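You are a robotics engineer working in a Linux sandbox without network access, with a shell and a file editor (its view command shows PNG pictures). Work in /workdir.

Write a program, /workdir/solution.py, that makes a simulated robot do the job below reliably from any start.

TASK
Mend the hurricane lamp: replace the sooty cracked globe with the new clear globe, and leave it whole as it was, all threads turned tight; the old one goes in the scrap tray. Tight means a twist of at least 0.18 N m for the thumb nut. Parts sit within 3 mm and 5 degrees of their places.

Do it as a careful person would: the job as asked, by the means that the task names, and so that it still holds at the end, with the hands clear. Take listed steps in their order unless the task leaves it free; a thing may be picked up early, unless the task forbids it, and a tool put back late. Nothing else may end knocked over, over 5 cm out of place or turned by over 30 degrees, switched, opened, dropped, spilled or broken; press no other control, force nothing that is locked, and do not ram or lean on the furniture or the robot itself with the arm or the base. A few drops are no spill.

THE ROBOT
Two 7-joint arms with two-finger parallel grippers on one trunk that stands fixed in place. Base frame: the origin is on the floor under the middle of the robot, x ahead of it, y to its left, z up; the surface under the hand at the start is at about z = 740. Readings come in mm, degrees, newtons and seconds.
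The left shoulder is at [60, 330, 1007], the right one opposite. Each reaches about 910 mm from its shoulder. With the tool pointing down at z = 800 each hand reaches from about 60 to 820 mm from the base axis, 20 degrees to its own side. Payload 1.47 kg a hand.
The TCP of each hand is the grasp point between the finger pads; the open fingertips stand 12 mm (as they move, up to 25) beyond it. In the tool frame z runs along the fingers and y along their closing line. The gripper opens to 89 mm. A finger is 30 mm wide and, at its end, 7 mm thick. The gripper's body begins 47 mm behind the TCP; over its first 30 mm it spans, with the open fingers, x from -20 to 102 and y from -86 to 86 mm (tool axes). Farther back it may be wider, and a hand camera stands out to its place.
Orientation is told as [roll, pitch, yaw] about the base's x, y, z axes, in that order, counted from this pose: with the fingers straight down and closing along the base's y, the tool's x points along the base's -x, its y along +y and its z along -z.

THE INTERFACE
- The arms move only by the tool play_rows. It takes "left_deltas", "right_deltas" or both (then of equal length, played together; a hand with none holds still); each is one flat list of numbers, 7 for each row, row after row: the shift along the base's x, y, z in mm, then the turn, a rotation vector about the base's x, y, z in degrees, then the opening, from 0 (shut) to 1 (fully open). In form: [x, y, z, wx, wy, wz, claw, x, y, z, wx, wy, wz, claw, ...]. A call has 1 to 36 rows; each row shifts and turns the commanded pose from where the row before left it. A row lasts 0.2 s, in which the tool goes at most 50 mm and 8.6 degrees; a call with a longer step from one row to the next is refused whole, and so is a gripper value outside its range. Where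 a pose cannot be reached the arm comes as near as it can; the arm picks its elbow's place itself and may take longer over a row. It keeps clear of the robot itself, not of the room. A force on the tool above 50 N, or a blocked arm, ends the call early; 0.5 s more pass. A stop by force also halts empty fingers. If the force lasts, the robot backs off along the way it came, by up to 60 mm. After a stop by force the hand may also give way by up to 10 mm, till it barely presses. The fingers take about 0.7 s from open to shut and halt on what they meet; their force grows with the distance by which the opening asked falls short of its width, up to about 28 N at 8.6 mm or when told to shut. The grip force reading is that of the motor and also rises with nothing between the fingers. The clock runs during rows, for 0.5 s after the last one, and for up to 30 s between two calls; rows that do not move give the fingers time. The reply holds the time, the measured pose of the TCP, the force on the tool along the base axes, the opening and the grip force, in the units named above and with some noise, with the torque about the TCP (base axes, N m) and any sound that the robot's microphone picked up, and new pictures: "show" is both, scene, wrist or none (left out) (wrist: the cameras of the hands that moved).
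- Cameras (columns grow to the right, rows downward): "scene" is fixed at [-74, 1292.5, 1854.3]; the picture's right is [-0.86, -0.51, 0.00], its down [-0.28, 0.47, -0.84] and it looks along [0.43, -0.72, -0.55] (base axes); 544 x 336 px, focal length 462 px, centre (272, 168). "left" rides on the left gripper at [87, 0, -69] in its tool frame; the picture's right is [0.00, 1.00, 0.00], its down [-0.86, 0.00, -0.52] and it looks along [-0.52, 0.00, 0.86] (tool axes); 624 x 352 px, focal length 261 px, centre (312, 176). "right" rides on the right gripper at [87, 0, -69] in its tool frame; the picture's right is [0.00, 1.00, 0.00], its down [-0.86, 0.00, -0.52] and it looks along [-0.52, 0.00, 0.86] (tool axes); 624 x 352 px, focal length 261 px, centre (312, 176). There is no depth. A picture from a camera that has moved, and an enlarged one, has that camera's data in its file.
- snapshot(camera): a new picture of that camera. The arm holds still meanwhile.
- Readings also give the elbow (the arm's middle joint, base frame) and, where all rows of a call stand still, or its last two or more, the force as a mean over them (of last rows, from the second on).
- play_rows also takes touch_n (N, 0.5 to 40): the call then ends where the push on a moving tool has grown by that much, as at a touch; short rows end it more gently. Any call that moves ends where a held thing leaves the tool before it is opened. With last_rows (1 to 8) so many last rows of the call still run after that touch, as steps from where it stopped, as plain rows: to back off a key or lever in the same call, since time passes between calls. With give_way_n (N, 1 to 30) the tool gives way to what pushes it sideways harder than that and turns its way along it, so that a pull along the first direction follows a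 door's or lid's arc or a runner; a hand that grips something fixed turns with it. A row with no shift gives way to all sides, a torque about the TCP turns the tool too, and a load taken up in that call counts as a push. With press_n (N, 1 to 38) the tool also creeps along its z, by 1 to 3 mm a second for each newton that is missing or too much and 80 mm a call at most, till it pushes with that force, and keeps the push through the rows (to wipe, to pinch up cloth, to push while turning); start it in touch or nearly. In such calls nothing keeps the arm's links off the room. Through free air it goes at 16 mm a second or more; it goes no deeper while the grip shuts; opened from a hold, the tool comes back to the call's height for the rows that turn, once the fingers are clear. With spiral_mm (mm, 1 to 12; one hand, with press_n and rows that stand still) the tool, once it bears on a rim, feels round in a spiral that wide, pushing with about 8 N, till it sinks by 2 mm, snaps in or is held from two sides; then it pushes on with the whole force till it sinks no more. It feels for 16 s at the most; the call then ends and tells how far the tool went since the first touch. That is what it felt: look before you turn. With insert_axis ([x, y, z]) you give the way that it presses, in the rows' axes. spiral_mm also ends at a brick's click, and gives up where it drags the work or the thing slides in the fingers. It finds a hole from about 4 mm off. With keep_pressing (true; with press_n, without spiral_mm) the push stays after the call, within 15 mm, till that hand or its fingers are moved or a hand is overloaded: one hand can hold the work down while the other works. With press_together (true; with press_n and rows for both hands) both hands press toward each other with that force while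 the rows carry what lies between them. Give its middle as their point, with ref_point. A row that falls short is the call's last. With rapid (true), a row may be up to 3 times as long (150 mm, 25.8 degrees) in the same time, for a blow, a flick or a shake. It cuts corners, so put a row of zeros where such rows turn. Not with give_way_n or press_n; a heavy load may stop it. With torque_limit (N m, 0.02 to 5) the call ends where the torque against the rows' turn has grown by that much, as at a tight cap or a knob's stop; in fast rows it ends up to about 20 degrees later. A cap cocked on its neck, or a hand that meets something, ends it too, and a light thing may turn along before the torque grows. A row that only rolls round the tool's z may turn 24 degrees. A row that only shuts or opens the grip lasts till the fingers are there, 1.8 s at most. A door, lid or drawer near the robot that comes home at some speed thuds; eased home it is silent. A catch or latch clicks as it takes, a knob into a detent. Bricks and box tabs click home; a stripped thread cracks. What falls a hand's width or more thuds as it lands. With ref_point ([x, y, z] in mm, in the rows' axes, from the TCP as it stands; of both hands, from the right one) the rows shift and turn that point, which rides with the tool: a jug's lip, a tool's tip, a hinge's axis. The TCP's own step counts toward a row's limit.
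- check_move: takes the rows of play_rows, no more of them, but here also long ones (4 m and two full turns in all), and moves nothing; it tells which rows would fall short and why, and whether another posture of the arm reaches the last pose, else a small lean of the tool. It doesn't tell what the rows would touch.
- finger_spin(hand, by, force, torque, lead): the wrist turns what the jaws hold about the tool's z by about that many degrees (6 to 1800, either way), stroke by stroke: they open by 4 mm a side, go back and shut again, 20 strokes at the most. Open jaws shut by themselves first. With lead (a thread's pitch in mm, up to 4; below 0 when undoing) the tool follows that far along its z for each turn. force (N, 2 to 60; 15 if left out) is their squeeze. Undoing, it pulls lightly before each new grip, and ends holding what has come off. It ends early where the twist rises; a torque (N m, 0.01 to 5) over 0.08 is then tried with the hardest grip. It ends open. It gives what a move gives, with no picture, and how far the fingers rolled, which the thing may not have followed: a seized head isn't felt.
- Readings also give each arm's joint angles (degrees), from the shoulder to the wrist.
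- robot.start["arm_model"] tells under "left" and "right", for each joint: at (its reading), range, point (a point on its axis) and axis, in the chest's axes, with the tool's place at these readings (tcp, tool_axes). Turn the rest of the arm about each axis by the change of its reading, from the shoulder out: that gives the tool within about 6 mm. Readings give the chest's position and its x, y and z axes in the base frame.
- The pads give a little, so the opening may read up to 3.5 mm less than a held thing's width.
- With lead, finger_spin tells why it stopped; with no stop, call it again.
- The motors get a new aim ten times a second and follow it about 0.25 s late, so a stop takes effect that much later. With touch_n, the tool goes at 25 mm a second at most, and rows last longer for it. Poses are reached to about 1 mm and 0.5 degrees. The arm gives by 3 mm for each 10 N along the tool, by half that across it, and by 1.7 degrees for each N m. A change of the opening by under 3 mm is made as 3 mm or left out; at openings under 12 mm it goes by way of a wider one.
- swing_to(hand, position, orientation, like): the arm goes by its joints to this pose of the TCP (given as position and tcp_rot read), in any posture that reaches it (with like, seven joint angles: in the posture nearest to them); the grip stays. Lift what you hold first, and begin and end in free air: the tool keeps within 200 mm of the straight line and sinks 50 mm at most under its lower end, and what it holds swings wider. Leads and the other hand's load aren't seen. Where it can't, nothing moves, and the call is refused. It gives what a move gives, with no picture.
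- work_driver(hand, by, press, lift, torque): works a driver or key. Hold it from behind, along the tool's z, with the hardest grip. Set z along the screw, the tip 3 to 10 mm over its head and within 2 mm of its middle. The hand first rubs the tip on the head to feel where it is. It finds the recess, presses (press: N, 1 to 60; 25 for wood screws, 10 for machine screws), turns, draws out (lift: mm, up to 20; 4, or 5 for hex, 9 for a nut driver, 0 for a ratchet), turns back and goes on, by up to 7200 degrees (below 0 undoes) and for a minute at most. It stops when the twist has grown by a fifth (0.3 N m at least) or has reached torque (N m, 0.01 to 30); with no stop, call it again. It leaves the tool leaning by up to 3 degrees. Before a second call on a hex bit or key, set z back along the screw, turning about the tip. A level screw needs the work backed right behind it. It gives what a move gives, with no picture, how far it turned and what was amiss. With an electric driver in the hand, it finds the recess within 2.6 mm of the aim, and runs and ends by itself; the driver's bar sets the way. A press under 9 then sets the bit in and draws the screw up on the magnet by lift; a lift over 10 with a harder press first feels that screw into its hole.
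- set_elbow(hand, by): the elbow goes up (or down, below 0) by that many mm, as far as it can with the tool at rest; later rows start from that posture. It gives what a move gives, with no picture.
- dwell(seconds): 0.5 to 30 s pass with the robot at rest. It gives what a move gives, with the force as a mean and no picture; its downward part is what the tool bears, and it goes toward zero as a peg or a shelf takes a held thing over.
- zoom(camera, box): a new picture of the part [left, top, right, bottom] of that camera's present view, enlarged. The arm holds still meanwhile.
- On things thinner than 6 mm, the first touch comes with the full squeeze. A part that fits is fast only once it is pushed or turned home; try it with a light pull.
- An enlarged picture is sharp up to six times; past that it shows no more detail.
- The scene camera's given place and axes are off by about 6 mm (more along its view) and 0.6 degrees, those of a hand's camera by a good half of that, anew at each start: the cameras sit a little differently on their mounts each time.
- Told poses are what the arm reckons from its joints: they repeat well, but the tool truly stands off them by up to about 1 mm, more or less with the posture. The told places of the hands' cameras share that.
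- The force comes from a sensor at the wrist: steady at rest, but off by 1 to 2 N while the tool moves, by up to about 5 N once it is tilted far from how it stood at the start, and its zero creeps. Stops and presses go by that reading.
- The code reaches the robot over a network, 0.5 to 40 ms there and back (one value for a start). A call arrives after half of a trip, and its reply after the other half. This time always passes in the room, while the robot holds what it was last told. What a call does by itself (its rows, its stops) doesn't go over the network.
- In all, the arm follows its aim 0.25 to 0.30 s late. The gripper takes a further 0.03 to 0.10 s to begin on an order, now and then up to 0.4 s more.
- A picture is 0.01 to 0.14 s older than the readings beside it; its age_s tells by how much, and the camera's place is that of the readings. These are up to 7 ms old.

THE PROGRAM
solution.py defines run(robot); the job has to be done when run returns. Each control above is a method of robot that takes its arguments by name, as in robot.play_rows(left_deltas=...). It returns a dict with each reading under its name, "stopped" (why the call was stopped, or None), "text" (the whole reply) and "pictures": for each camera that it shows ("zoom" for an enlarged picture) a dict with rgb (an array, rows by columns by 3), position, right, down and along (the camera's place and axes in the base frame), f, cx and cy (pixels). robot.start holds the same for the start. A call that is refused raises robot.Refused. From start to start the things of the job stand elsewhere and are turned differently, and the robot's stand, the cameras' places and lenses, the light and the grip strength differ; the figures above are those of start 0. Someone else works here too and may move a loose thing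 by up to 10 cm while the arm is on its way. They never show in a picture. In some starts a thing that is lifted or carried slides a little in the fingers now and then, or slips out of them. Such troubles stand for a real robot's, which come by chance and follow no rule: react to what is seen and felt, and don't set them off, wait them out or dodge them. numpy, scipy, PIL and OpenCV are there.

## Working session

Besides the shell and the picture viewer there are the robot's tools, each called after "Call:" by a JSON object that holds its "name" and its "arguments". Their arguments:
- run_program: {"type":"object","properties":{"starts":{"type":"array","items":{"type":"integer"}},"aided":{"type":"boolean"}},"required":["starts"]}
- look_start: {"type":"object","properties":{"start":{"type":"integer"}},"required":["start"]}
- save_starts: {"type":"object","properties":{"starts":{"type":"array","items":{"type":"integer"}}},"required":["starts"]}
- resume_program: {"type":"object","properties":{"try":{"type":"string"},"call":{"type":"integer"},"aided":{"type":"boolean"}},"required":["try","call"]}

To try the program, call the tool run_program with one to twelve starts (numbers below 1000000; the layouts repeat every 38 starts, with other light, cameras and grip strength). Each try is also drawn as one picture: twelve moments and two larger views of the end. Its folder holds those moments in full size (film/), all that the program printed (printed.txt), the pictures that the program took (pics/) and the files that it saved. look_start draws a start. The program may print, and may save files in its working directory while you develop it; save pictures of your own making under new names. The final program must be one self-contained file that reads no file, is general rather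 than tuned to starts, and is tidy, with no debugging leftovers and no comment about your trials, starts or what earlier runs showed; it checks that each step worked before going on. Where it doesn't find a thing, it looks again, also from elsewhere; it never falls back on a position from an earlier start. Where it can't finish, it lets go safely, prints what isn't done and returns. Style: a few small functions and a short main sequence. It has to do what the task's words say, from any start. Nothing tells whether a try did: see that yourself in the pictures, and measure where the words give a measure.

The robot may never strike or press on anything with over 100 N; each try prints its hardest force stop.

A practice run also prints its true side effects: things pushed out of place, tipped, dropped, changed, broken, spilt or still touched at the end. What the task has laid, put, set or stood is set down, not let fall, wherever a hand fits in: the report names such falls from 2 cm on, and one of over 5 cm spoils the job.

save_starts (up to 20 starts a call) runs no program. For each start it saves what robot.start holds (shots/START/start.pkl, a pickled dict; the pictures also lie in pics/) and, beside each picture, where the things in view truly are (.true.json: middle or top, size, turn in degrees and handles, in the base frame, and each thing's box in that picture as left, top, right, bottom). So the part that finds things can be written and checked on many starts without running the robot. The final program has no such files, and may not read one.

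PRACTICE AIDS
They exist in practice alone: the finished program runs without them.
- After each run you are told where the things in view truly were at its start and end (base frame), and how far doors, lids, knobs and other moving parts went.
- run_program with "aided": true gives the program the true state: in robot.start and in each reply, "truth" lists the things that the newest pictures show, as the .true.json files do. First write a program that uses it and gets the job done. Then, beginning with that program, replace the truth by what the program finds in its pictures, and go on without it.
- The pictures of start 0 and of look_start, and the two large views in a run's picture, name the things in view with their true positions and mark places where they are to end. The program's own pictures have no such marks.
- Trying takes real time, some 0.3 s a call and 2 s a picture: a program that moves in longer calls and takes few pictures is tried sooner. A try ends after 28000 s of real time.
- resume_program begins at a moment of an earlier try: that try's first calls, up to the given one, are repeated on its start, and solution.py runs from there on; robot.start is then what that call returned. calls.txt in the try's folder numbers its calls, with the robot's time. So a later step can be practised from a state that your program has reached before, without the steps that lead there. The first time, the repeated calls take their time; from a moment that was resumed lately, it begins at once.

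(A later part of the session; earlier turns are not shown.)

```bash
cd /workdir && cat p2.py
```

```text
# ---------------------------------------------------------------- moving

def axes_of(stance):
    """Tool axes for (heading, lean, spin): the fingers lean out along the heading, the side that the camera is on unless spun."""
    heading, lean, spin = stance
    return Rotation.from_euler("ZYZ", [heading, -lean, spin], degrees=True).as_matrix() @ np.diag([1.0, -1.0, -1.0])


def tip_length(gap):
    """How far the fingertips stand beyond the TCP."""
    return np.interp(gap, [0, 27, 53, 70, 89], [24.4, 25.1, 22.6, 19.0, 12.2])


def hand_balls(gap):
    """Balls (x, y, z, radius), in the tool frame, that stand for the fingers, knuckles, camera and wrist."""
    side = gap / 2
    half = [(x, side + 3.5, z, 4) for x in (-11, 0, 11) for z in (tip_length(gap) - 4, 6)]
    half += [(-6, side + 9, -16, 10), (6, side + 9, -16, 10), (0, side + 22, -55, 20), (84, 28, -69, 19)]
    middle = [(84, 0, -69, 19), (48, 0, -75, 28)] + [(0, 0, z, 46) for z in (-95, -145, -195, -247)]
    return np.array(half + [(x, -y, z, r) for x, y, z, r in half] + middle)


class Hand:
    """One arm. `aim` and `stance` are the pose that it is told to hold; `load` is the part that it carries."""

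    def __init__(self, robot, side):
        self.robot, self.side, self.sign = robot, side, 1 if side == "left" else -1
        self.claw, self.load, self.stance = 1.0, None, None
        self.gain, self.mount = white_balance(robot.start["pictures"][side], np.ones(3)), np.zeros(6)
        self.read(robot.start)
        self.aim, self.aim_axes = self.pos, self.axes

    def read(self, reply):
        self.pos, self.force, torque, turn, self.gap = (
            np.array(reply[f"{self.side}_{name}"], float)
            for name in ("position", "contact_force", "wrist_torque", "tcp_rot", "finger_gap"))
        self.axes = Rotation.from_euler("xyz", turn, degrees=True).as_matrix() @ np.diag([-1.0, 1.0, -1.0])
        self.twist = torque[2]

    def call(self, control, **arguments):
        try:
            return getattr(self.robot, control)(**arguments)
        except self.robot.Refused as refusal:
            raise Setback(f"the robot refused: {refusal}")

    def view(self, picture):
        side, tip = self.gap / 2, tip_length(self.gap) + 1
        finger = np.array([(x, side + y, z) for x in (-15, 15) for y, z in ((0, tip), (8, tip), (0, -45), (40, -45))])
        return View(picture, self.gain, self.mount, [self.pos + finger * [1, y, 1] @ self.axes.T for y in (-1, 1)])

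    def look(self):
        picture = self.call("snapshot", camera=self.side)["pictures"][self.side]
        self.gain = white_balance(picture, self.gain)
        return self.view(picture)

    def zoom(self, view, points, margin):
        """An enlarged picture of these points; `view` is a look from where the hand is now."""
        corners = np.array([(x, y, 0) for x in (-margin, margin) for y in (-margin, margin)])
        pixels = view.pixel(np.reshape(points, (-1, 1, 3)) + corners).reshape(-1, 2)
        box = np.clip([pixels.min(0), pixels.max(0)], 0, 2 * view.middle + 1)
        return self.view(self.call("zoom", camera=self.side, box=box.ravel().tolist())["pictures"]["zoom"])

    def outward(self, point):
        return bearing(point - SHOULDER[self.side])

    def facing(self, point, swivel=0.0, lean=0.0):
        """The stance at this point with the wrist turned by `swivel` from the middle of its range."""
        return np.array([self.outward(point) + swivel, lean, 0.0])

    def spare_reach(self, point, stance):
        along = axes_of(stance)[:, 2]
        wrist = point - 247 * along - SHOULDER[self.side]
        across = wrist - (wrist @ along) * along
        return 647 - np.linalg.norm(wrist - 76 * across / np.linalg.norm(across))

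    def within_reach(self, point, stance):
        while self.spare_reach(point, stance) < 2 and apart(point, SHOULDER[self.side]) > 200:
            point = point - 2 * unit(self.outward(point))
        return point

    def swing(self, point, stance):
        point, axes = np.array(point, float), axes_of(stance)
        angles = Rotation.from_matrix(axes @ np.diag([-1.0, 1.0, -1.0])).as_euler("xyz", degrees=True)
        posture = [-self.sign * float(self.outward(point)), -10, 0, 100, 0, 70, 0]
        self.read(self.call("swing_to", hand=self.side, position=point.tolist(), orientation=angles.tolist(), like=posture))
        self.aim, self.aim_axes, self.stance = point, axes, np.array(stance, float)

    def play(self, rows, point, stance, **options):
        """Play the rows that lead to this pose; False if a touch or a torque that was asked for ended them."""
        for first in range(0, len(rows), 36):
            flat = [float(value) for row in rows[first:first + 36] for value in row]
            reply = self.call("play_rows", **{self.side + "_deltas": flat}, **options)
            self.read(reply)
            if reply["stopped"]:
                break
        stop = reply["stopped"] or ""
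        self.aim, self.aim_axes = point, axes_of(stance)
        if stop:
            passed = np.linspace(self.stance, stance, 200)
            stance = max(passed, key=lambda s: np.sum(axes_of(s) * self.axes))
            self.aim_axes = axes_of(stance) if "row's line" in stop else self.axes
        self.stance = stance
        if stop or "press_n" in options or np.linalg.norm(self.force) < 3:
            self.aim = np.clip(point, self.pos - 0.5, self.pos + 0.5)
        if self.load and (self.gap < self.load.width - 8 or "left the tool" in stop):
            name, self.load.lost, self.load = self.load.name, True, None
            raise Setback(f"the {name} slipped out of the fingers")
        if stop and "asked" not in stop:
            raise Setback(stop)
        if not stop and "press_n" not in options and np.linalg.norm(self.pos - point) > 8:
            raise Setback(f"the {self.side} hand fell short")
        return not stop

    def move(self, point, stance=None, step=30.0, turn=7.0, rest=0, **options):
        stance = self.stance if stance is None else np.array(stance, float)
        count = int(np.ceil(max(1, np.linalg.norm(point - self.aim) / step, abs(stance - self.stance).sum() / turn)))
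        axes = [self.aim_axes] + [axes_of(s) for s in np.linspace(self.stance, stance, count + 1)[1:]]
        turns = [Rotation.from_matrix(new @ old.T).as_rotvec(degrees=True) for old, new in zip(axes, axes[1:])]
        rows = [[*(point - self.aim) / count, *turn, self.claw] for turn in turns]
        return self.play(rows + [[0] * 6 + [self.claw]] * rest, point, stance, **options)

    def roll(self, angle, rise=0.0, turn=24.0, rest=0, **options):
        """Turn the upright tool about its own axis, counterclockwise as seen from above."""
        if not np.allclose(self.aim_axes, axes_of(self.stance)):
            self.move(self.aim)
        count = int(np.ceil(max(1, abs(angle) / turn)))
        rows = [[0, 0, rise / count, 0, 0, angle / count, self.claw]] * count + [[0] * 6 + [self.claw]] * rest
        return self.play(rows, self.aim + rise * UP, self.stance + [angle, 0, 0], **options)

    def swivel_to(self, swivel):
        self.roll(self.outward(self.aim) + swivel - self.stance[0])

    def settle(self, point):
        """Go to the point, and make good what the arm is then seen to miss it by."""
        self.move(point, step=10)
        for _ in range(3):
            if apart(self.pos, point) > 0.25:
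                self.move(self.aim + at(point - self.pos, 0))

    def creep(self, point):
        """Approach gently; nothing should be in the way."""
        if not self.move(point, step=5, touch_n=6):
            raise Setback("something is in the way of the fingers")

    def lower(self, point, slack=3.0):
        """Go down until something bears the hand, and tell how far above the point that is."""
        for _ in range(3):
            self.move(point - 6 * UP, step=1.2, touch_n=3)
            if self.pos[2] - point[2] < slack:
                break
        return self.pos[2] - point[2]

    def open(self, gap):
        self.claw = min(1.0, gap / FULL_GAP)
        self.play([[0] * 6 + [self.claw]], self.aim, self.stance)

    def grasp(self, part):
        self.open(0)
        if abs(self.gap + 1 - part.width) > 4:
            raise Setback(f"the fingers missed the {part.name}")

    def take(self, part):
        """Note how the part sits in the fingers."""
        self.load = part
        self.load_foot = (part.foot - self.pos) @ self.axes
        self.load_balls = np.pad((part.underside() - self.pos) @ self.axes, ((0, 0), (0, 1)))

    def release(self):
        part, self.load = self.load, None
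        part.foot = self.pos + self.axes @ self.load_foot
        self.open(part.width + 15)

    def carrying_to(self, foot, stance):
        """Where the TCP is when the load stands at `foot`."""
        return foot - axes_of(stance) @ self.load_foot

    def clearance(self, point, stance, columns, gap=None):
        """The least distance of the hand and its load from the columns (x, y, radius, top)."""
        balls = hand_balls(self.gap if gap is None else gap)
        if self.load:
            balls = np.vstack([balls, self.load_balls])
        centres = point + balls[:, :3] @ axes_of(stance).T
        beside = apart(centres[:, None], columns) - columns[:, 2]
        above = centres[:, 2:] - columns[:, 3]
        outside = np.hypot(beside.clip(0), above.clip(0)) + np.maximum(beside, above).clip(None, 0)
        return (outside - balls[:, 3:]).min()
```

```bash
cd /workdir && cat p3.py
```

```text
# ---------------------------------------------------------------- the things

class Thing:
    """Something on the table. Its bulk is a list of upright cylinders (offset along its yaw, radius, bottom, top)."""

    def __init__(self, name, shape, bulk, width=0.0, hold=0.0, fitted=False):
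        self.name, self.shape, self.bulk = name, shape, bulk
        self.width, self.hold = width, hold
        self.foot, self.yaw, self.spot = None, 0.0, None
        self.fitted, self.lost = fitted, False

    def columns(self, foot=None):
        foot = self.foot if foot is None else foot
        return [(*(foot + offset * unit(self.yaw))[:2], radius, foot[2] + top) for offset, radius, _, top in self.bulk]

    def underside(self):
        return np.array([self.foot + offset * unit(self.yaw) + radius * unit(angle) + bottom * UP
                         for offset, radius, bottom, _ in self.bulk for angle in np.arange(0, 360, 800 / radius)])


LAMP_BULK = [(0, 64, 0, 38), (0, 38, 38, 68), (0, 16, 68, 105), (68, 9, 0, 182), (-68, 9, 0, 182)]
CROWN_BULK = [(0, 34, 0, 30), (0, 23, 30, 72)] + [(offset, 13, 8, 13) for offset in (-68, -46, 46, 68)]
GLOBE_BULK = [(0, 28, 0, 110), (0, 39, 22, 80)]
NUT_BULK = [(0, 13, 0, 14)]

LOOKOUTS = [((430, 330, 1200), 15), ((520, 300, 1200), 40), ((500, 0, 1200), 40), ((420, 20, 1200), 15)]
PARKING = {"left": np.array([330.0, 480.0, 1080.0]), "right": np.array([330.0, -450.0, 1080.0])}
WORKTOP, WORKTOP_SIZE = np.array([560.0, 170.0, TABLE]), 520
HIGH = TABLE + 275


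class Bench:
    """The two hands, and what is known of the things before them."""

    def __init__(self, robot):
        self.left, self.right = Hand(robot, "left"), Hand(robot, "right")
        self.lamp = Thing("lamp", TANK, LAMP_BULK)
        self.tray = Thing("scrap tray", TRAY, [(0, 92, 0, 25)])
        self.crown = Thing("crown", CROWN, CROWN_BULK, 44, 49, fitted=True)
        self.old = Thing("old globe", OLD_GLOBE, GLOBE_BULK, 54, 110, fitted=True)
        self.new = Thing("new globe", NEW_GLOBE, GLOBE_BULK, 54, 110)
        self.nuts = [Thing("thumb nut", NUT, NUT_BULK, 26, 27, fitted=True) for _ in range(2)]
        self.parts = [self.crown, self.old, self.new, *self.nuts]
        self.views, self.first_views, self.steadied = [], None, False

    def post(self, nut):
        """The foot of the post that this nut belongs on."""
        return self.lamp.foot + POST_RADIUS * unit(self.lamp.yaw + 180 * self.nuts.index(nut))

    def seat(self, part):
        if part in self.nuts:
            return at(self.post(part), NUT_SEAT)
        return at(self.lamp.foot, CROWN_SEAT if part is self.crown else GLOBE_SEAT)

    def place_lamp(self, centre, yaw):
        self.lamp.foot, self.lamp.yaw = at(centre, TABLE), self.lamp.yaw + wrap(yaw - self.lamp.yaw, 180)
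        for part in self.parts:
            if part.fitted:
                part.foot, part.yaw = self.seat(part), self.lamp.yaw

    def columns(self, *but):
        things = [self.lamp, self.tray, *self.parts]
        but = [*but, self.left.load, self.right.load]
        return np.array([c for thing in things if thing.foot is not None and thing not in but for c in thing.columns()])


# ---------------------------------------------------------------- getting about

def travel(bench, hand, point, stance):
    """Go across at the lowest height that clears everything, an empty hand above all things, and then to the point."""
    columns = bench.columns()
    lowest = point[2] if hand.load or apart(point, hand.aim) < 25 else max(point[2], HIGH)
    for height in np.arange(lowest, lowest + 400, 10):
        start, end = hand.within_reach(at(hand.aim, height), hand.stance), hand.within_reach(at(point, height), stance)
        count = int(apart(start, end) / 10 + abs(stance - hand.stance).sum() / 6) + 2
        way = zip(np.linspace(start, end, count), np.linspace(hand.stance, stance, count))
        if all(hand.clearance(p, s, columns) > 9 for p, s in way):
            break
    else:
        raise Setback("there is no free way")
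    for goal, pose in ((start, hand.stance), (end, stance), (hand.within_reach(point, stance), stance)):
        if np.linalg.norm(goal - hand.aim) + abs(pose - hand.stance).sum() > 1:
            hand.move(goal, pose, step=18 if hand.load else 35)


def park(bench, hand):
    point = PARKING[hand.side]
    if hand.stance is None:
        hand.swing(point, hand.facing(point))
    elif apart(hand.aim, point) > 5:
        travel(bench, hand, point, hand.facing(point))


def grip_point(part, foot, stance):
    """Where the TCP takes a part that stands at `foot`."""
    axes = axes_of(stance)
    if part.bulk is GLOBE_BULK:
        return foot + part.hold * UP - 6 * axes[:, 2]
    tip, lean = tip_length(part.width), np.radians(stance[1])
    touch = axes @ [-min(10, stance[1] / 2), 0, tip - 6]
    return at(foot - touch, foot[2] + part.hold - tip + tip * np.cos(lean) + 15 * np.sin(lean))


def best_stance(bench, hand, part, foot, lean, swivels=range(-150, 151, 10)):
    """The stance with this lean that handles the part at `foot` with most room, or None if none will do."""
    columns, rated = bench.columns(part), []
    for swivel in swivels:
        stance = hand.facing(foot, swivel, lean)
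        point = grip_point(part, foot, stance)
        if hand.spare_reach(point + (55 if part.bulk is GLOBE_BULK else 15) * UP, stance) > 3:
            load, hand.load = hand.load, None
            room = hand.clearance(point, stance, columns, part.width + 18)
            hand.load = load
            if room > 4:
                rated.append((min(room, 25) - abs(swivel) / 15, stance))
    return max(rated, key=lambda pair: pair[0])[1] if rated else None


def plan_carry(bench, hands, part, target):
    """The hand that needs the least lean to carry the part to the target, and its stances at both ends."""
    for lean, hand in product(range(0, 61, 4), hands):
        stances = [best_stance(bench, hand, part, foot, lean) for foot in (part.foot, target)]
        if all(stance is not None for stance in stances):
            return hand, *stances
    raise Setback(f"the {part.name} is out of reach")


def free_spot(bench, hand, part):
    """A bare place on the table near the lamp, handy for this hand, and the yaw that the part should have there."""
    points = grid(WORKTOP, WORKTOP_SIZE, 2)
    bare = np.max([view.sample("bare", points) * view.sample("seen", points) for view in bench.views], 0)
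    room = 2 * ndimage.distance_transform_edt(ndimage.gaussian_filter(bare, 1) > 0.4)[::5, ::5]
    points = points[::5, ::5]
    for other in [bench.lamp, bench.tray, *bench.parts]:
        if other is not part:
            places = [foot for foot in (other.foot, other.spot) if foot is not None]
            for x, y, radius, _ in [column for foot in places for column in other.columns(foot)]:
                room = np.minimum(room, apart(points, (x, y)) - radius - 15)
    size = max(abs(offset) + radius for offset, radius, _, _ in part.bulk)
    span = apart(points, SHOULDER[hand.side])
    fit = (room > size + 25) & (span > 290) & (span < 640) & (apart(points, bench.lamp.foot) > 150)
    cost = apart(points, bench.lamp.foot) - 2 * np.minimum(room - size, 70) + 0.3 * span
    for spot in points[fit][np.argsort(cost[fit])][:150]:
        stance = best_stance(bench, hand, part, spot, 0)
        if stance is not None and hand.clearance(grip_point(part, spot, stance), stance, bench.columns(part), 60) > 20:
            return spot
    raise Setback(f"there is no free place for the {part.name}")


# ---------------------------------------------------------------- finding things

def survey(bench):
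    """Look over the whole table from several places, and find the lamp."""
    hand, bench.views = bench.left, []
    park(bench, bench.right)
    for point, lean in LOOKOUTS:
        if hand.stance is None:
            hand.swing(point, (0, lean, 0))
        else:
            hand.move(hand.within_reach(at(hand.aim, max(hand.aim[2], HIGH + 50)), hand.stance))
            hand.move(np.array(point, float), (0, lean, 0))
        bench.views.append(hand.look())
    centre, _, score = TANK.find(bench.views, WORKTOP, WORKTOP_SIZE)
    posts = NUTS if all(nut.fitted for nut in bench.nuts) else POSTS
    centre, yaw, post_score = posts.find(bench.views, centre, 15)
    if score < 0.35 or post_score < 0.2:
        raise Setback("the lamp is not in sight")
    bench.place_lamp(centre, yaw)


def calibrate(bench):
    """Work out how the left camera really sits on its mount, from the two nuts seen from several sides."""
    hand, centre, sightings = bench.left, bench.lamp.foot, []
    near = min((bench.post(nut) for nut in bench.nuts), key=lambda post: apart(post, SHOULDER["left"]))
    side_on = wrap(bench.lamp.yaw + 90 - hand.outward(centre), 180)
    hand.open(40)
    for point, height, swivel in [(centre, 330, side_on), (centre, 275, side_on), (near, 275, 125),
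                                  (near, 240, 125), (near, 240, 0), (near, 240, -125), (near, 275, -125)]:
        travel(bench, hand, at(point, TABLE + height), hand.facing(point, swivel))
        view = hand.look()
        for side, nut in zip((1, -1), bench.nuts):
            foot, _, score = NUT.find([view], bench.seat(nut), 20)
            if score > 0.8:
                top, _ = fit_circle(view, "gold", foot + NUT_HEIGHT * UP, 12.6)
                sightings.append((view, side, view.pixel(top), 0.0015 * np.linalg.norm(top - view.origin)))

    def misfit(guess):
        errors = [guess[:3] / 4, guess[3:6] / 0.35]
        for view, side, pixel, spread in sightings:
            view.remount(guess[:6])
            seen = view.on_level(pixel, NUT_SEAT + NUT_HEIGHT) - side * POST_RADIUS * unit(guess[8])
            errors.append((seen[:2] - guess[6:8]) / spread)
        return np.concatenate(errors)

    fit = least_squares(misfit, [*hand.mount, *centre[:2], bench.lamp.yaw], loss="soft_l1")
    if len(sightings) < 8 or np.sqrt(np.mean(fit.fun ** 2)) > 3:
        raise Setback("the nuts do not stand where the lamp was seen")
    hand.mount = fit.x[:6]
    for view in bench.views:
        view.remount(hand.mount)
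    bench.place_lamp(fit.x[6:8], fit.x[8])


def search(bench, thing):
    """Find a loose thing anywhere in the last survey."""
    found = []
    for z in (TABLE, TRAY_FLOOR) if thing in bench.parts else (TABLE,):
        points, score, yaw = thing.shape.scores(bench.views, at(WORKTOP, z), WORKTOP_SIZE)
        if thing in bench.nuts:
            before = NUT.scores(bench.first_views, at(WORKTOP, z), WORKTOP_SIZE)[1]
            score *= ndimage.maximum_filter(before, 15) < 0.15
            other = next(nut for nut in bench.nuts if nut is not thing)
            score *= (apart(points, bench.lamp.foot) > 70) & (other.lost | (apart(points, other.foot) > 15))
        best = np.unravel_index(score.argmax(), score.shape)
        found.append((score[best], points[best], yaw[best]))
    score, foot, yaw = max(found, key=lambda entry: entry[0])
    if score < 0.3:
        raise Setback(f"the {thing.name} is not in sight")
    in_tray = thing is not bench.tray and apart(foot, bench.tray.foot) < 65
    thing.foot, thing.yaw = at(foot, TRAY_FLOOR if in_tray else TABLE), thing.yaw + wrap(yaw - thing.yaw, 180)
    thing.fitted = thing.lost = False


def still_on_lamp(bench, part):
    seat = bench.seat(part)
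    if part in bench.nuts:
        return NUT.find(bench.views, at(seat, LOOSE_NUT), 6)[2] > 0.5
    if part is bench.crown:
        return plan(bench.views, "blue", grid(seat + 47 * UP, 12, 3)).mean() > 0.75
    return RIM.find(bench.views, seat, 8)[2] > 0.45


def take_stock(bench):
    """Find everything that is not on the lamp."""
    bench.first_views = bench.first_views or bench.views
    search(bench, bench.tray)
    for part in sorted(bench.parts, key=lambda p: p.lost):
        if part.lost and still_on_lamp(bench, part):
            part.foot, part.fitted, part.lost = bench.seat(part), True, False
        elif not part.fitted:
            search(bench, part)


def measure_lamp(bench):
    """Look at both post tops from close by."""
    hand, centre = bench.left, bench.lamp.foot
    travel(bench, hand, at(centre, HIGH), hand.facing(centre, wrap(bench.lamp.yaw + 90 - hand.outward(centre), 180)))
    view = hand.zoom(hand.look(), [at(bench.post(nut), STUD_TIP) for nut in bench.nuts], 35)
    centre, yaw, _ = POSTS.find([view], centre, 12)
    yaw = bench.lamp.yaw + wrap(yaw - bench.lamp.yaw, 180)
    tops = [nut_top(view, at(centre + side * POST_RADIUS * unit(yaw), NUT_SEAT)) if nut.fitted
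            else stud_tip(view, centre + side * POST_RADIUS * unit(yaw)) for side, nut in zip((1, -1), bench.nuts)]
    if abs(apart(*tops) - 2 * POST_RADIUS) > 3:
        raise Setback("the lamp is not where it was")
    bench.place_lamp(np.mean(tops, 0), bearing(tops[0] - tops[1]))
    return view


def nut_top(view, guess):
    foot, _, score = NUT.find([view], guess, 18)
    if score < 0.5:
        raise Setback("a thumb nut is not where it was")
    return fit_circle(view, "gold", foot + NUT_HEIGHT * UP, 12.6)[0]


def pinpoint(bench, hand, part, stance):
    """Bring the open hand close over a part and measure where it stands."""
    hand.open(part.width + 18)
    rise = 35 if part in bench.nuts else 70 if part is bench.crown else 50
    travel(bench, hand, grip_point(part, part.foot, stance) - rise * axes_of(stance)[:, 2], stance)
    view = hand.look()
    shape = RIM if part.fitted and part.bulk is GLOBE_BULK else part.shape
    foot, yaw, score = shape.find([view], part.foot, 12)
    if score < 0.3:
        raise Setback(f"the {part.name} is not where it was")
    if part in bench.nuts:
        foot = nut_top(hand.zoom(view, foot + NUT_HEIGHT * UP, 30), foot)
    elif part is bench.crown:
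        part.yaw += wrap(yaw - part.yaw, 180)
        holes = [foot + side * POST_RADIUS * unit(part.yaw) + 13 * UP for side in (1, -1)]
        view = hand.zoom(view, holes, 15)
        holes = [fit_circle(view, "light", hole, 3.9, edge=-1)[0] for hole in holes]
        foot, part.yaw = np.mean(holes, 0), part.yaw + wrap(bearing(holes[0] - holes[1]) - part.yaw)
    elif hand is bench.left:
        rim = foot + GLOBE_HEIGHT * UP
        foot = fit_circle(hand.zoom(view, rim, 35), "light", rim, 25.7, edge=0)[0]
    else:
        return
    part.foot = at(foot, part.foot[2])


# ---------------------------------------------------------------- handling

def pick(bench, hand, part, stance, lift):
    hand.open(part.width + 18)
    point = grip_point(part, part.foot, stance)
    hand.move(hand.within_reach(point - 32 * axes_of(stance)[:, 2], stance), stance, step=15)
    hand.creep(point)
    hand.grasp(part)
    hand.take(part)
    part.fitted = False
    hand.move(hand.aim + lift * UP, step=8)


def set_down(bench, hand, foot, stance):
    """Stand the load at `foot`, let go and draw back."""
    part, point = hand.load, hand.carrying_to(foot, stance)
    part.yaw += stance[0] - hand.stance[0]
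    travel(bench, hand, point + 12 * UP, stance)
    if abs(hand.lower(point)) > 5:
        raise Setback(f"the {part.name} does not come to rest where it should")
    let_go(hand, foot[2])


def let_go(hand, level):
    part = hand.load
    hand.release()
    part.foot[2] = level
    hand.move(hand.within_reach(hand.aim - 55 * hand.axes[:, 2], hand.stance), step=15)


def put_aside(bench, hand):
    part = hand.load
    if part.spot is None:
        part.spot = free_spot(bench, hand, part)
    stance = best_stance(bench, hand, part, part.spot, hand.stance[1])
    if stance is None:
        raise Setback(f"the place for the {part.name} is blocked")
    set_down(bench, hand, part.spot, stance)


def gate(bench, hand, stance, toward):
    """The point beside the lamp, between its posts, through which a globe goes in or out."""
    points = [hand.carrying_to(at(bench.lamp.foot + 118 * unit(bench.lamp.yaw + turn), GLOBE_SEAT + 58), stance)
              for turn in (90, -90)]
    return min(points, key=lambda p: apart(p, toward) + 20 * apart(p, hand.within_reach(p, stance)))


# ---------------------------------------------------------------- the steps

def get_bearings(bench):
    calibrate(bench)
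    take_stock(bench)


def remove_nut(bench, nut):
    if not nut.fitted:
        return
    hand = bench.left
    pinpoint(bench, hand, nut, hand.facing(nut.foot))
    hand.swivel_to(-160)
    hand.settle(at(nut.foot, NUT_SEAT + 43))
    hand.creep(at(hand.aim, NUT_SEAT + nut.hold))
    for stroke in range(1, 14):
        hand.grasp(nut)
        hand.roll(320, 0.5)
        if stroke >= 8 and not holds_fast(hand):
            break
        hand.open(36)
        hand.roll(-320, min(LOOSE_NUT + 0.2, NUT_SEAT + 0.89 * stroke) + nut.hold - hand.aim[2])
        hand.settle(at(nut.foot, hand.aim[2]))
    else:
        raise Setback("a thumb nut does not come off")
    nut.foot, nut.fitted = hand.pos - (nut.hold + 0.5) * UP, False
    hand.take(nut)
    hand.move(hand.within_reach(hand.aim + 14 * UP, hand.stance), step=4)
    put_aside(bench, hand)


def holds_fast(hand):
    """Pull lightly at what is in the fingers; go back if it does not give."""
    hand.move(hand.aim, rest=2)
    start, before = hand.aim, hand.force[2]
    hand.move(start + 3 * UP, step=1.5, rest=3)
    fast = before - hand.force[2] > 1.5 and hand.force[2] < -1.5
    if fast:
        hand.move(start, step=1.5)
    return fast


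def remove_crown(bench):
    hand, crown = bench.left, bench.crown
    if crown.fitted:
        measure_lamp(bench)
        crown.end = wrap(crown.yaw - hand.outward(crown.foot)) 
        stance = hand.facing(crown.foot, wrap(crown.yaw - hand.outward(crown.foot), 180))
        hand.open(crown.width + 18)
        travel(bench, hand, at(crown.foot, HIGH), stance)
        pick(bench, hand, crown, stance, 26)
        put_aside(bench, hand)


def scrap_old_globe(bench):
    old, tray = bench.old, bench.tray
    if old.fitted or apart(old.foot, tray.foot) > 45:
        hand, start, end = plan_carry(bench, [bench.left, bench.right], old, at(tray.foot, TRAY_FLOOR))
        if hand is bench.right:
            pinpoint(bench, bench.left, old, plan_carry(bench, [bench.left], old, old.foot)[1])
            park(bench, bench.left)
        pinpoint(bench, hand, old, start)
        from_lamp = old.fitted
        pick(bench, hand, old, start, 58 if from_lamp else 12)
        if from_lamp:
            hand.move(hand.within_reach(gate(bench, hand, start, tray.foot), start), step=15)
        travel(bench, hand, hand.carrying_to(at(tray.foot, TABLE + 36), end), end)
        foot, _, score = TRAY.find([hand.look()], tray.foot, 130)
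        if score < 0.15:
            raise Setback("the scrap tray is not where it was")
        if apart(foot, tray.foot) > 25:
            tray.foot = foot
            travel(bench, hand, hand.carrying_to(at(tray.foot, TABLE + 36), end), end)
        point = hand.carrying_to(at(tray.foot, TRAY_FLOOR), end)
        hand.move(point + 12 * UP, step=8)
        if abs(hand.lower(point)) > 5:
            raise Setback("the old globe does not come to rest in the tray")
        let_go(hand, TRAY_FLOOR)
        if OLD_GLOBE.find([hand.look()], old.foot, 15)[2] < 0.15:
            raise Setback("the old globe does not stand in the tray")
    park(bench, bench.right)


def fit_new_globe(bench):
    hand, new, lamp = bench.left, bench.new, bench.lamp
    if not new.fitted:
        measure_lamp(bench)
        _, start, end = plan_carry(bench, [hand], new, bench.seat(new))
        pinpoint(bench, hand, new, start)
        pick(bench, hand, new, start, 12)
        entry = gate(bench, hand, end, new.foot)
        travel(bench, hand, at(entry, hand.aim[2]), end)
        hand.move(hand.within_reach(entry, end), step=18)
        hand.move(hand.carrying_to(bench.seat(new) + 58 * UP, end), step=15)
        centre, _, score = GALLERY.find([hand.look()], lamp.foot, 6)
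        if score < 0.3:
            raise Setback("the lamp is not where it was")
        seat_globe(bench, hand)
    for _ in range(3):
        view = measure_lamp(bench)
        foot, _, score = RIM.find([view], bench.seat(new), 8)
        rim, _ = fit_circle(view, "light", foot + GLOBE_HEIGHT * UP, 25.7, edge=0)
        if apart(rim, lamp.foot) < 1.5:
            return
        new.foot = at(rim, GLOBE_SEAT)
        stance = plan_carry(bench, [hand], new, new.foot)[1]
        travel(bench, hand, at(lamp.foot, HIGH), stance)
        pick(bench, hand, new, stance, 5)
        seat_globe(bench, hand)
    raise Setback("the new globe does not stand in the middle of the lamp")


def seat_globe(bench, hand):
    point = hand.carrying_to(bench.seat(bench.new), hand.stance)
    hand.settle(at(point, min(hand.aim[2], point[2] + 20)))
    if abs(hand.lower(at(hand.aim, point[2]))) > 5:
        raise Setback("the new globe does not go down into its seat")
    bench.new.fitted = True
    let_go(hand, GLOBE_SEAT)


def fit_crown(bench):
    hand, crown, lamp = bench.left, bench.crown, bench.lamp
    if not crown.fitted:
        measure_lamp(bench)
        swivel = wrap(crown.yaw - hand.outward(crown.foot), 180)
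        stance = best_stance(bench, hand, crown, crown.foot, 0, [s for s in (swivel, swivel - 180, swivel + 180) if abs(s) < 160])
        if stance is None:
            raise Setback("the crown is hemmed in")
        pinpoint(bench, hand, crown, stance)
        stance[0] += wrap(crown.yaw - stance[0], 180)
        pick(bench, hand, crown, stance, 12)
        stance = hand.facing(lamp.foot, wrap(lamp.yaw - hand.outward(lamp.foot), 180))
        point = hand.carrying_to(bench.seat(crown), stance)
        travel(bench, hand, point + 30 * UP, stance)
        view = hand.look()
        hole = hand.pos + hand.axes @ (hand.load_foot + [POST_RADIUS, 0, -13])
        hand.zoom(view, hole, 20)
        hand.settle(point + 22 * UP)
        if abs(hand.lower(at(hand.aim, point[2]))) > 3:
            raise Setback("the crown does not go down over the studs")
        crown.fitted = True
        let_go(hand, CROWN_SEAT)
    measure_lamp(bench)


def start_nut(bench, nut):
    hand = bench.left
    if nut.fitted:
        return
    stance = best_stance(bench, hand, nut, nut.foot, 0)
    if stance is None:
        raise Setback("a thumb nut is hemmed in")
    pinpoint(bench, hand, nut, stance)
    pick(bench, hand, nut, stance, 12)
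    post = bench.post(nut)
    stance = hand.facing(post, 150)
    travel(bench, hand, at(post, LOOSE_NUT + nut.hold + 28), stance)
    held = hand.pos + hand.axes @ hand.load_foot
    view = hand.zoom(hand.look(), [held + NUT_HEIGHT * UP, at(post, STUD_TIP)], 18)
    tip = stud_tip(view, post)
    tip = fit_circle(view, "light", tip, 2.0)[0]
    top, radius = fit_circle(view, "gold", held + NUT_HEIGHT * UP, 12.6)
    point = at(tip - (top - hand.pos), LOOSE_NUT + nut.hold)
    hand.settle(point + 10 * UP)
    if hand.lower(at(hand.aim, point[2]), 2) > 2.5:
        raise Setback("a thumb nut does not go onto its stud")
    hand.load, nut.fitted, nut.turned = None, True, 0
    nut.foot = at(tip, NUT_SEAT)
    hand.move(hand.aim, press_n=3, rest=1)
    run_down(hand, nut, 2)
    hand.open(40)
    hand.move(hand.within_reach(hand.aim + 40 * UP, hand.stance), step=15)


def nut_level(nut):
    return max(NUT_SEAT, LOOSE_NUT - nut.turned / 360)


def run_down(hand, nut, strokes):
    """Turn the gripped nut down, stroke by stroke; True once it meets resistance."""
    for stroke in range(strokes):
        if stroke:
            hand.open(36)
            hand.swivel_to(150)
            hand.settle(at(nut.foot, nut_level(nut) + nut.hold))
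            hand.grasp(nut)
        before = hand.stance[0]
        free = hand.roll(-300, -1.0, turn=24 if nut.turned < 1400 else 6, torque_limit=0.1)
        nut.turned += before - hand.stance[0]
        if not free:
            return True
    return False


def steady_lamp(bench):
    """Hold the lamp down with the right fingertips on the shoulder of its tank."""
    hand, lamp, rated = bench.right, bench.lamp, []
    columns = bench.columns()
    for corner, swivel, lean, spin in product((45, 135, 225, 315), range(-45, 46, 15), (55, 62, 70), (-90, 90)):
        tip = lamp.foot + 52 * unit(lamp.yaw + corner) + 38 * UP
        stance = np.array([hand.outward(tip) + swivel, lean, spin])
        along = axes_of(stance)[:, 2]
        point = tip - tip_length(0) * along + 22 * UP
        if hand.spare_reach(point - 25 * UP, stance) > 8:
            room = min(hand.clearance(point - back * along, stance, columns, 0) for back in (0, 40, 80))
            rated.append((min(room, 18) - abs(swivel) / 15 - lean / 20, room, point, stance))
    _, room, point, stance = max(rated, key=lambda entry: entry[0], default=(0, 0, None, None))
    if room < 3:
        raise Setback("the right hand cannot get at the lamp")
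    park(bench, bench.left)
    hand.open(0)
    travel(bench, hand, point - 80 * axes_of(stance)[:, 2], stance)
    bench.steadied = True
    hand.creep(point)
    if abs(hand.lower(point - 20 * UP, 6)) > 9:
        raise Setback("the right hand missed the lamp")
    hand.move(hand.aim, press_n=12, insert_axis=[0, 0, -1], keep_pressing=True, rest=2)


def free_lamp(bench):
    hand = bench.right
    if bench.steadied:
        bench.steadied = False
        hand.move(hand.aim + 20 * UP, step=8)
        hand.move(hand.aim - 80 * hand.axes[:, 2])
    park(bench, hand)


def tighten_nut(bench, nut):
    hand = bench.left
    if not bench.steadied:
        steady_lamp(bench)
    nut.foot = at(bench.post(nut), nut_level(nut))
    pinpoint(bench, hand, nut, hand.facing(nut.foot))
    hand.swivel_to(150)
    hand.settle(nut.foot + (nut.hold + 16) * UP)
    hand.creep(at(hand.aim, nut.foot[2] + nut.hold))
    hand.grasp(nut)
    if not run_down(hand, nut, 9):
        raise Setback("a thumb nut turns without end")
    hand.open(36)
    hand.swivel_to(40)
    hand.settle(at(nut.foot, NUT_SEAT + nut.hold))
    hand.move(hand.aim, rest=2)
    slack, twists = hand.twist, []
    hand.grasp(nut)
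    while len(twists) < 25 and max(twists, default=0) < 1.5 * TIGHT:
        hand.roll(-2, rest=2)
        twists.append(hand.twist - slack)
    hand.open(40)
    hand.move(hand.within_reach(hand.aim + 45 * UP, hand.stance), step=15)
    if max(twists) < 1.15 * TIGHT:
        raise Setback("a thumb nut does not come tight")


def finish(bench):
    free_lamp(bench)
    measure_lamp(bench)
    park(bench, bench.left)


# ---------------------------------------------------------------- the job

def stand_clear(bench):
    """Put down whatever is held and take both hands up."""
    for hand in (bench.left, bench.right):
        if hand.load:
            hand.move(hand.within_reach(hand.aim + 25 * UP, hand.stance), step=8)
            put_aside(bench, hand)
        elif hand.stance is not None and not (hand is bench.right and bench.steadied):
            hand.open(max(40, hand.gap + 10))
            hand.move(hand.within_reach(at(hand.aim, max(hand.aim[2], HIGH)), hand.stance), step=15)
    free_lamp(bench)


def persist(bench, step, *arguments):
    """Do a step; after a setback look over the table afresh and try again."""
    for attempt in range(5):
        try:
            if attempt or not bench.views:
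                stand_clear(bench)
                survey(bench)
                if step is not get_bearings:
                    take_stock(bench)
            step(bench, *arguments)
            return True
        except Setback as setback:
            print(f"{step.__name__.replace('_', ' ')}: {setback}")
    return False


def run(robot):
    bench = Bench(robot)
    steps = [(get_bearings,), *((remove_nut, nut) for nut in bench.nuts), (remove_crown,),
             (scrap_old_globe,), (fit_new_globe,), (fit_crown,), *((start_nut, nut) for nut in bench.nuts),
             *((tighten_nut, nut) for nut in bench.nuts), (finish,)]
    while steps and persist(bench, *steps[0]):
        steps.pop(0)
    if steps:
        persist(bench, stand_clear)
        print("Not done:", ", ".join(step[0].__name__.replace("_", " ") for step in steps))
    else:
        print("The lamp is mended.")
```

```bash
cd /workdir && cat hooks.py mk.sh off.py; ls; ls runs
```

```text
# ---- dev hooks
import pickle, traceback, builtins, functools
_LOG=open('log.txt','w');_SH=[];_ST={'t':0,'depth':0,'truth':None,'where':[]}
def _f(x):
    if isinstance(x,np.ndarray): return str(np.round(x,2).tolist()) if x.size<=9 else 'arr'
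    if isinstance(x,(float,np.floating)): return '%.3g'%x if abs(x)<10 else '%.1f'%x
    if isinstance(x,(tuple,list)): return '('+','.join(_f(y) for y in x)+')' if len(x)<=30 else '..'
    if isinstance(x,Thing): return x.name
    if isinstance(x,Hand): return x.side[0].upper()
    if isinstance(x,Shape): return next(k for k,v in globals().items() if v is x)
    if isinstance(x,(View,Bench)): return '_'
    return getattr(x,'__name__',str(x))
def _log(*a): builtins.print('%6.1f'%_ST['t'],' '*_ST['depth'],*a,file=_LOG,flush=True)
def print(*a): builtins.print(*a);_log('PRINT',*a)
def _wrap(f,enter=False,state=False):
    @functools.wraps(f)
    def g(*a,**k):
        nm=f.__name__;ar=' '.join(s for s in map(_f,a) if s not in('_','(_)'))
        if enter: _log('>',nm,ar);_ST['depth']+=1;_ST['where'].append(nm)
        try: r=f(*a,**k)
        except Setback as e:
            if not enter: _log('!',nm,ar,e)
            raise
        finally:
            if enter: _ST['depth']-=1;_ST['where'].pop()
        if not enter:
            h=a[0]
            _log(nm,ar,'->',_f(r),*(['pos',_f(h.pos),'F',_f(h.force),'tw',_f(h.twist),'gap',h.gap,'J',_ST.get(h.side)] if state else []))
        return r
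    return g
for _n in 'survey calibrate take_stock search measure_lamp pinpoint pick set_down put_aside remove_nut remove_crown scrap_old_globe fit_new_globe seat_globe fit_crown start_nut run_down steady_lamp tighten_nut finish stand_clear stand_up fetch'.split():
    if _n in globals(): globals()[_n]=_wrap(globals()[_n],True)
for _n in 'fit_circle stud_tip free_spot plan_carry still_on_lamp holds_fast'.split():
    if _n in globals(): globals()[_n]=_wrap(globals()[_n])
Shape.find=_wrap(Shape.find);Bench.place_lamp=_wrap(Bench.place_lamp)
for _n in 'lower grasp settle roll creep'.split(): setattr(Hand,_n,_wrap(getattr(Hand,_n),state=True))
_call=Hand.call
def _c(self,control,**k):
    r=_call(self,control,**k)
    _ST['n']=_ST.get('n',0)+1
    if 'time_s' in r: _ST['t']=r['time_s']
    if self.side+'_joint angles' in r: _ST[self.side]=[round(x) for x in r[self.side+'_joint angles']]
    if r.get('stopped') and 'asked' not in r['stopped'] or 'heard' in r['text']: _log('STOP call',_ST['n'],r.get('stopped'),[l for l in r['text'].split('\n') if 'heard' in l],_f(np.array(r[self.side+'_position'])))
    if control in('snapshot','zoom'):
        p=dict(list(r['pictures'].values())[0]);p['rgb']=cv2.imencode('.png',p['rgb'])[1]
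        _SH.append(dict(tag='/'.join(_ST['where']),pic=p,truth=r.get('truth'),pos=self.pos,axes=self.axes,gap=float(self.gap),gain=self.gain,mount=self.mount,side=self.side,zoom=control=='zoom',call=_ST['n']))
        tr=' '.join('%s%s%s'%(t['name'].split()[-1 if 'globe' not in t['name'] else 0][:5],[round(x) for x in t.get('centre')]+[round(t['yaw'])],'T%d'%t['tilt'] if t.get('tilt') else '') for t in r.get('truth') or [] if 'centre' in t and any(w in t['name'] for w in('lamp','globe','nut','scrap'))) if control=='snapshot' else ''
        _log('PIC',len(_SH)-1,'call',_ST['n'],control,tr.replace(', ',','))
    return r
Hand.call=_c
_run=run
def run(robot):
    try: _run(robot)
    except Exception: _log(traceback.format_exc());raise
    finally: pickle.dump(_SH,open('shots.pkl','wb'))
#!/bin/bash
cd /workdir; cat p0.py p1.py p2.py p3.py > final.py; cat final.py hooks.py $1 > solution.py; python -m pyflakes final.py 2>/dev/null; python -c "import ast;ast.parse(open('solution.py').read())"; wc -l final.py
import pickle,glob,sys,time
exec(open('p0.py').read()+open('p1.py').read()+open('p2.py').read()+open('p3.py').read())
from sv import view
def load(run):
    S=pickle.load(open(f'runs/{run}/shots.pkl','rb'))
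    for s in S:
        if s['pic']['rgb'].ndim<3: s['pic']['rgb']=cv2.imdecode(s['pic']['rgb'],1)
        s['T']={}
        for t in s['truth'] or []: s['T'].setdefault(t['name'],[]).append((np.array(t.get('centre',t.get('top')),float),t['yaw']))
    return S
def V(s):
    h=Hand.__new__(Hand);h.gap,h.pos,h.axes,h.gain,h.mount=s['gap'],s['pos'],s['axes'],s.get('gain',np.ones(3)),s.get('mount',np.zeros(6))
    return h.view(s['pic'])
if __name__=='__main__':
    ims=[]
    for a in sys.argv[3:]:
        if 'start' in a: S=load(a);r=a
        else: ims.append((S[int(a)]['pic']['rgb'],r[4:]+' '+a+' '+S[int(a)]['tag']))
    view(ims,cols=int(sys.argv[1]),sc=float(sys.argv[2]))
aided1.py
an.py
col.py
dev.py
final.py
head.py
hooks.py
kin.py
lib0.py
mk.sh
mont.py
motion.py
mounts.pkl
mv.py
off.py
ov.py
p0.py
p1.py
p2.py
p3.py
pics
runs
shots
solution.py
start0
sv.py
t.py
tab.py
v
vis0.py
002_start1
004_start1
005_start1
006_start1
007_start1
008_start1
009_start1
010_start1
011_start1
012_start16
012_start17
012_start2
012_start34
012_start37
012_start5
012_start7
012_start9
013_start37
014_start17
015_start2
016_start38
016_start41
016_start47
```

```bash
cd /workdir && cut -c1-230 runs/016_start47/log.txt | grep -n -A40 "> fit_new_globe" | head -80; ls runs/016_start47 runs/016_start47/film
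```

```text
168: 316.8  > fit_new_globe 
169- 316.8   > measure_lamp 
170- 321.0    PIC 21 call 212 snapshot tank[669,349,831,-177] clear[465,152,795,36] crown[372,341,776,-178] nut[509,409,747,50] nut[511,280,747,13] sooty[721,179,799,169] tray[726,186,752,88]
171- 321.0    PIC 22 call 213 zoom 
172- 321.0    find POSTS [668.03, 348.09, 740.0] 12 -> ([666.53, 346.59, 740.0],1.5,0.993)
173- 321.0    stud_tip [734.5, 348.37, 740.0] -> [736.14, 351.62, 922.0]
174- 321.0    stud_tip [598.55, 344.81, 740.0] -> [599.83, 344.57, 922.0]
175- 321.0    place_lamp [667.99, 348.1, 922.0] 2.96 -> None
176- 321.0   plan_carry (L) new globe [667.99, 348.1, 796.0] -> (L,[-23.88, 0.0, 0.0],[1.7, 0.0, 0.0])
177- 321.0   > pinpoint L new globe [-23.88, 0.0, 0.0]
178- 325.9    PIC 23 call 217 snapshot tank[669,349,831,-177] clear[465,152,795,36] crown[372,341,776,-178] nut[509,409,747,50] nut[511,280,747,13] sooty[721,179,799,169] tray[726,186,752,88]
179- 325.9    find NEW_GLOBE [463.75, 151.25, 740.0] 12 -> ([463.75, 151.25, 740.0],0,0.797)
180- 325.9    PIC 24 call 218 zoom 
181- 325.9    fit_circle light [463.75, 151.25, 850.0] 25.7 -> ([464.05, 151.39, 850.0],25.9)
182- 325.9   > pick L new globe [-23.88, 0.0, 0.0] 12
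183- 329.6    creep L [464.05, 151.39, 856.0] -> None pos [464.3, 151.5, 855.6] F [-0.1, -1.1, 0.0] tw 0.01 gap 72.5 J [11, 4, 13, 132, -1, 44, 1]
184- 331.2    grasp L new globe -> None pos [464.3, 151.7, 855.8] F [0.3, -0.9, 0.0] tw 0 gap 54.0 J [11, 4, 13, 132, -2, 44, 1]
185- 338.4  PRINT fit new globe: the left hand fell short
186- 338.4  > stand_clear 
187- 339.9   > put_aside L
188- 339.9    free_spot L new globe -> [500.0, 140.0, 740.0]
189- 339.9    > set_down L [500.0, 140.0, 740.0] [-23.36, 0.0, 0.0]
190- 348.8     lower L [499.96, 140.66, 855.8] -> -0.299 pos [500.3, 140.7, 855.5] F [-0.3, -0.6, -0.2] tw 0 gap 54.0 J [12, 10, 12, 124, -3, 46, 2]
191- 352.5  > survey 
192- 356.6   PIC 25 call 238 snapshot tank[669,349,831,-177] clear[500,142,795,37] crown[372,341,776,-178] nut[509,409,747,50] nut[511,280,747,13] sooty[727,174,799,169]
193- 358.9   PIC 26 call 241 snapshot tank[669,349,831,-177] clear[500,142,795,37] crown[372,341,776,-178] nut[509,409,747,50] nut[511,280,747,13] sooty[727,174,799,169]
194- 362.4   PIC 27 call 244 snapshot tank[669,349,831,-177] clear[500,142,795,37] crown[372,341,776,-178] nut[509,409,747,50] nut[511,280,747,13] sooty[727,174,799,169]
195- 364.4   PIC 28 call 247 snapshot tank[669,349,831,-177] clear[500,142,795,37] crown[372,341,776,-178] nut[509,409,747,50] nut[511,280,747,13] sooty[727,174,799,169]
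196- 364.4   find TANK (_,_,_,_) [560.0, 170.0, 740.0] 520 -> ([668.0, 347.0, 740.0],0,0.588)
197- 364.4   find POSTS (_,_,_,_) [668.0, 347.0, 740.0] 15 -> ([666.5, 347.0, 740.0],3,0.934)
198- 364.4   place_lamp [666.5, 347.0, 740.0] 3 -> None
199- 364.4  > take_stock 
200- 364.4   > search scrap tray
201- 364.4   > search crown
202- 364.4   > search old globe
203- 364.4   > search new globe
204- 364.4   > search thumb nut
205- 364.4   > search thumb nut
206: 364.4  > fit_new_globe 
207- 364.4   > measure_lamp 
208- 385.8    PIC 29 call 250 snapshot tank[669,349,831,-177] clear[500,142,795,37] crown[372,341,776,-178] nut[509,409,747,50] nut[511,280,747,13] sooty[727,174,799,169] tray[726,186,752,88]
209- 385.8    PIC 30 call 251 zoom 
210- 385.8    find POSTS [666.5, 347.0, 740.0] 12 -> ([666.5, 347.0, 740.0],1.5,0.993)
211- 385.8    stud_tip [734.48, 348.78, 740.0] -> [736.09, 351.9, 922.0]
212- 385.8    stud_tip [598.52, 345.22, 740.0] -> [599.83, 344.81, 922.0]
213- 385.8    place_lamp [667.96, 348.35, 922.0] 2.98 -> None
214- 385.8   plan_carry (L) new globe [667.96, 348.35, 796.0] -> (L,[-23.34, 0.0, 0.0],[1.73, 0.0, 0.0])
215- 385.8   > pinpoint L new globe [-23.34, 0.0, 0.0]
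216- 390.8    PIC 31 call 255 snapshot tank[669,349,831,-177] clear[500,142,795,37] crown[372,341,776,-178] nut[509,409,747,50] nut[511,280,747,13] sooty[727,174,799,169] tray[726,186,752,88]
217- 390.8    find NEW_GLOBE [497.5, 141.25, 740.0] 12 -> ([498.75, 141.25, 740.0],0,0.812)
218- 390.8    PIC 32 call 256 zoom 
219- 390.8    fit_circle light [498.75, 141.25, 850.0] 25.7 -> ([498.63, 141.33, 850.0],26.0)
220- 390.8   > pick L new globe [-23.34, 0.0, 0.0] 12
221- 394.4    creep L [498.63, 141.33, 856.0] -> None pos [498.3, 141.4, 856.5] F [0.1, -0.6, 0.0] tw 0 gap 72.5 J [4, 10, 19, 124, -5, 46, 4]
222- 396.1    grasp L new globe -> None pos [498.3, 141.6, 856.7] F [0.1, -0.8, 0.0] tw 0 gap 54.0 J [4, 10, 19, 124, -5, 46, 4]
223- 402.4  PRINT fit new globe: the left hand fell short
224- 402.4  > stand_clear 
225- 403.8   > put_aside L
226- 403.8    > set_down L [500.0, 140.0, 740.0] [-23.36, 0.0, 0.0]
227- 411.8     lower L [499.75, 140.46, 856.7] -> 0.2 pos [499.6, 140.4, 856.9] F [-0.6, -0.5, 0.4] tw 0.01 gap 54.0 J [2, 11, 21, 124, -6, 46, 4]
228- 415.5  > survey 
229- 419.6   PIC 33 call 276 snapshot tank[669,349,831,-177] clear[499,142,795,37] crown[372,341,776,-178] nut[509,409,747,50] nut[511,280,747,13] sooty[727,174,799,169]
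230- 421.8   PIC 34 call 279 snapshot tank[669,349,831,-177] clear[499,142,795,37] crown[372,341,776,-178] nut[509,409,747,50] nut[511,280,747,13] sooty[727,174,799,169]
231- 425.5   PIC 35 call 282 snapshot tank[669,349,831,-177] clear[499,142,795,37] crown[372,341,776,-178] nut[509,409,747,50] nut[511,280,747,13] sooty[727,174,799,169]
232- 427.7   PIC 36 call 285 snapshot tank[669,349,831,-177] clear[499,142,795,37] crown[372,341,776,-178] nut[509,409,747,50] nut[511,280,747,13] sooty[727,174,799,169]
233- 427.7   find TANK (_,_,_,_) [560.0, 170.0, 740.0] 520 -> ([668.0, 347.0, 740.0],0,0.589)
234- 427.7   find POSTS (_,_,_,_) [668.0, 347.0, 740.0] 15 -> ([666.5, 347.0, 740.0],3,0.942)
235- 427.7   place_lamp [666.5, 347.0, 740.0] 3 -> None
236- 427.7  > take_stock 
237- 427.7   > search scrap tray
238- 427.7   > search crown
239- 427.7   > search old globe
240- 427.7   > search new globe
241- 427.7   > search thumb nut
242- 427.7   > search thumb nut
243: 427.7  > fit_new_globe 
244- 427.7   > measure_lamp 
245- 448.6    PIC 37 call 288 snapshot tank[669,349,831,-177] clear[499,142,795,37] crown[372,341,776,-178] nut[509,409,747,50] nut[511,280,747,13] sooty[727,174,799,169] tray[726,186,752,88]
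246- 448.6    PIC 38 call 289 zoom 
247- 448.6    find POSTS [666.5, 347.0, 740.0] 12 -> ([668.0, 347.0, 740.0],3,0.993)
runs/016_start47:
calls.txt
film
film.png
log.txt
pics
printed.txt
shots.pkl
solution.py

runs/016_start47/film:
00_0s.png
01_30s.png
02_60s.png
03_83s.png
04_110s.png
05_143s.png
06_195s.png
07_244s.png
08_305s.png
09_382s.png
10_509s.png
11_609s.png
```

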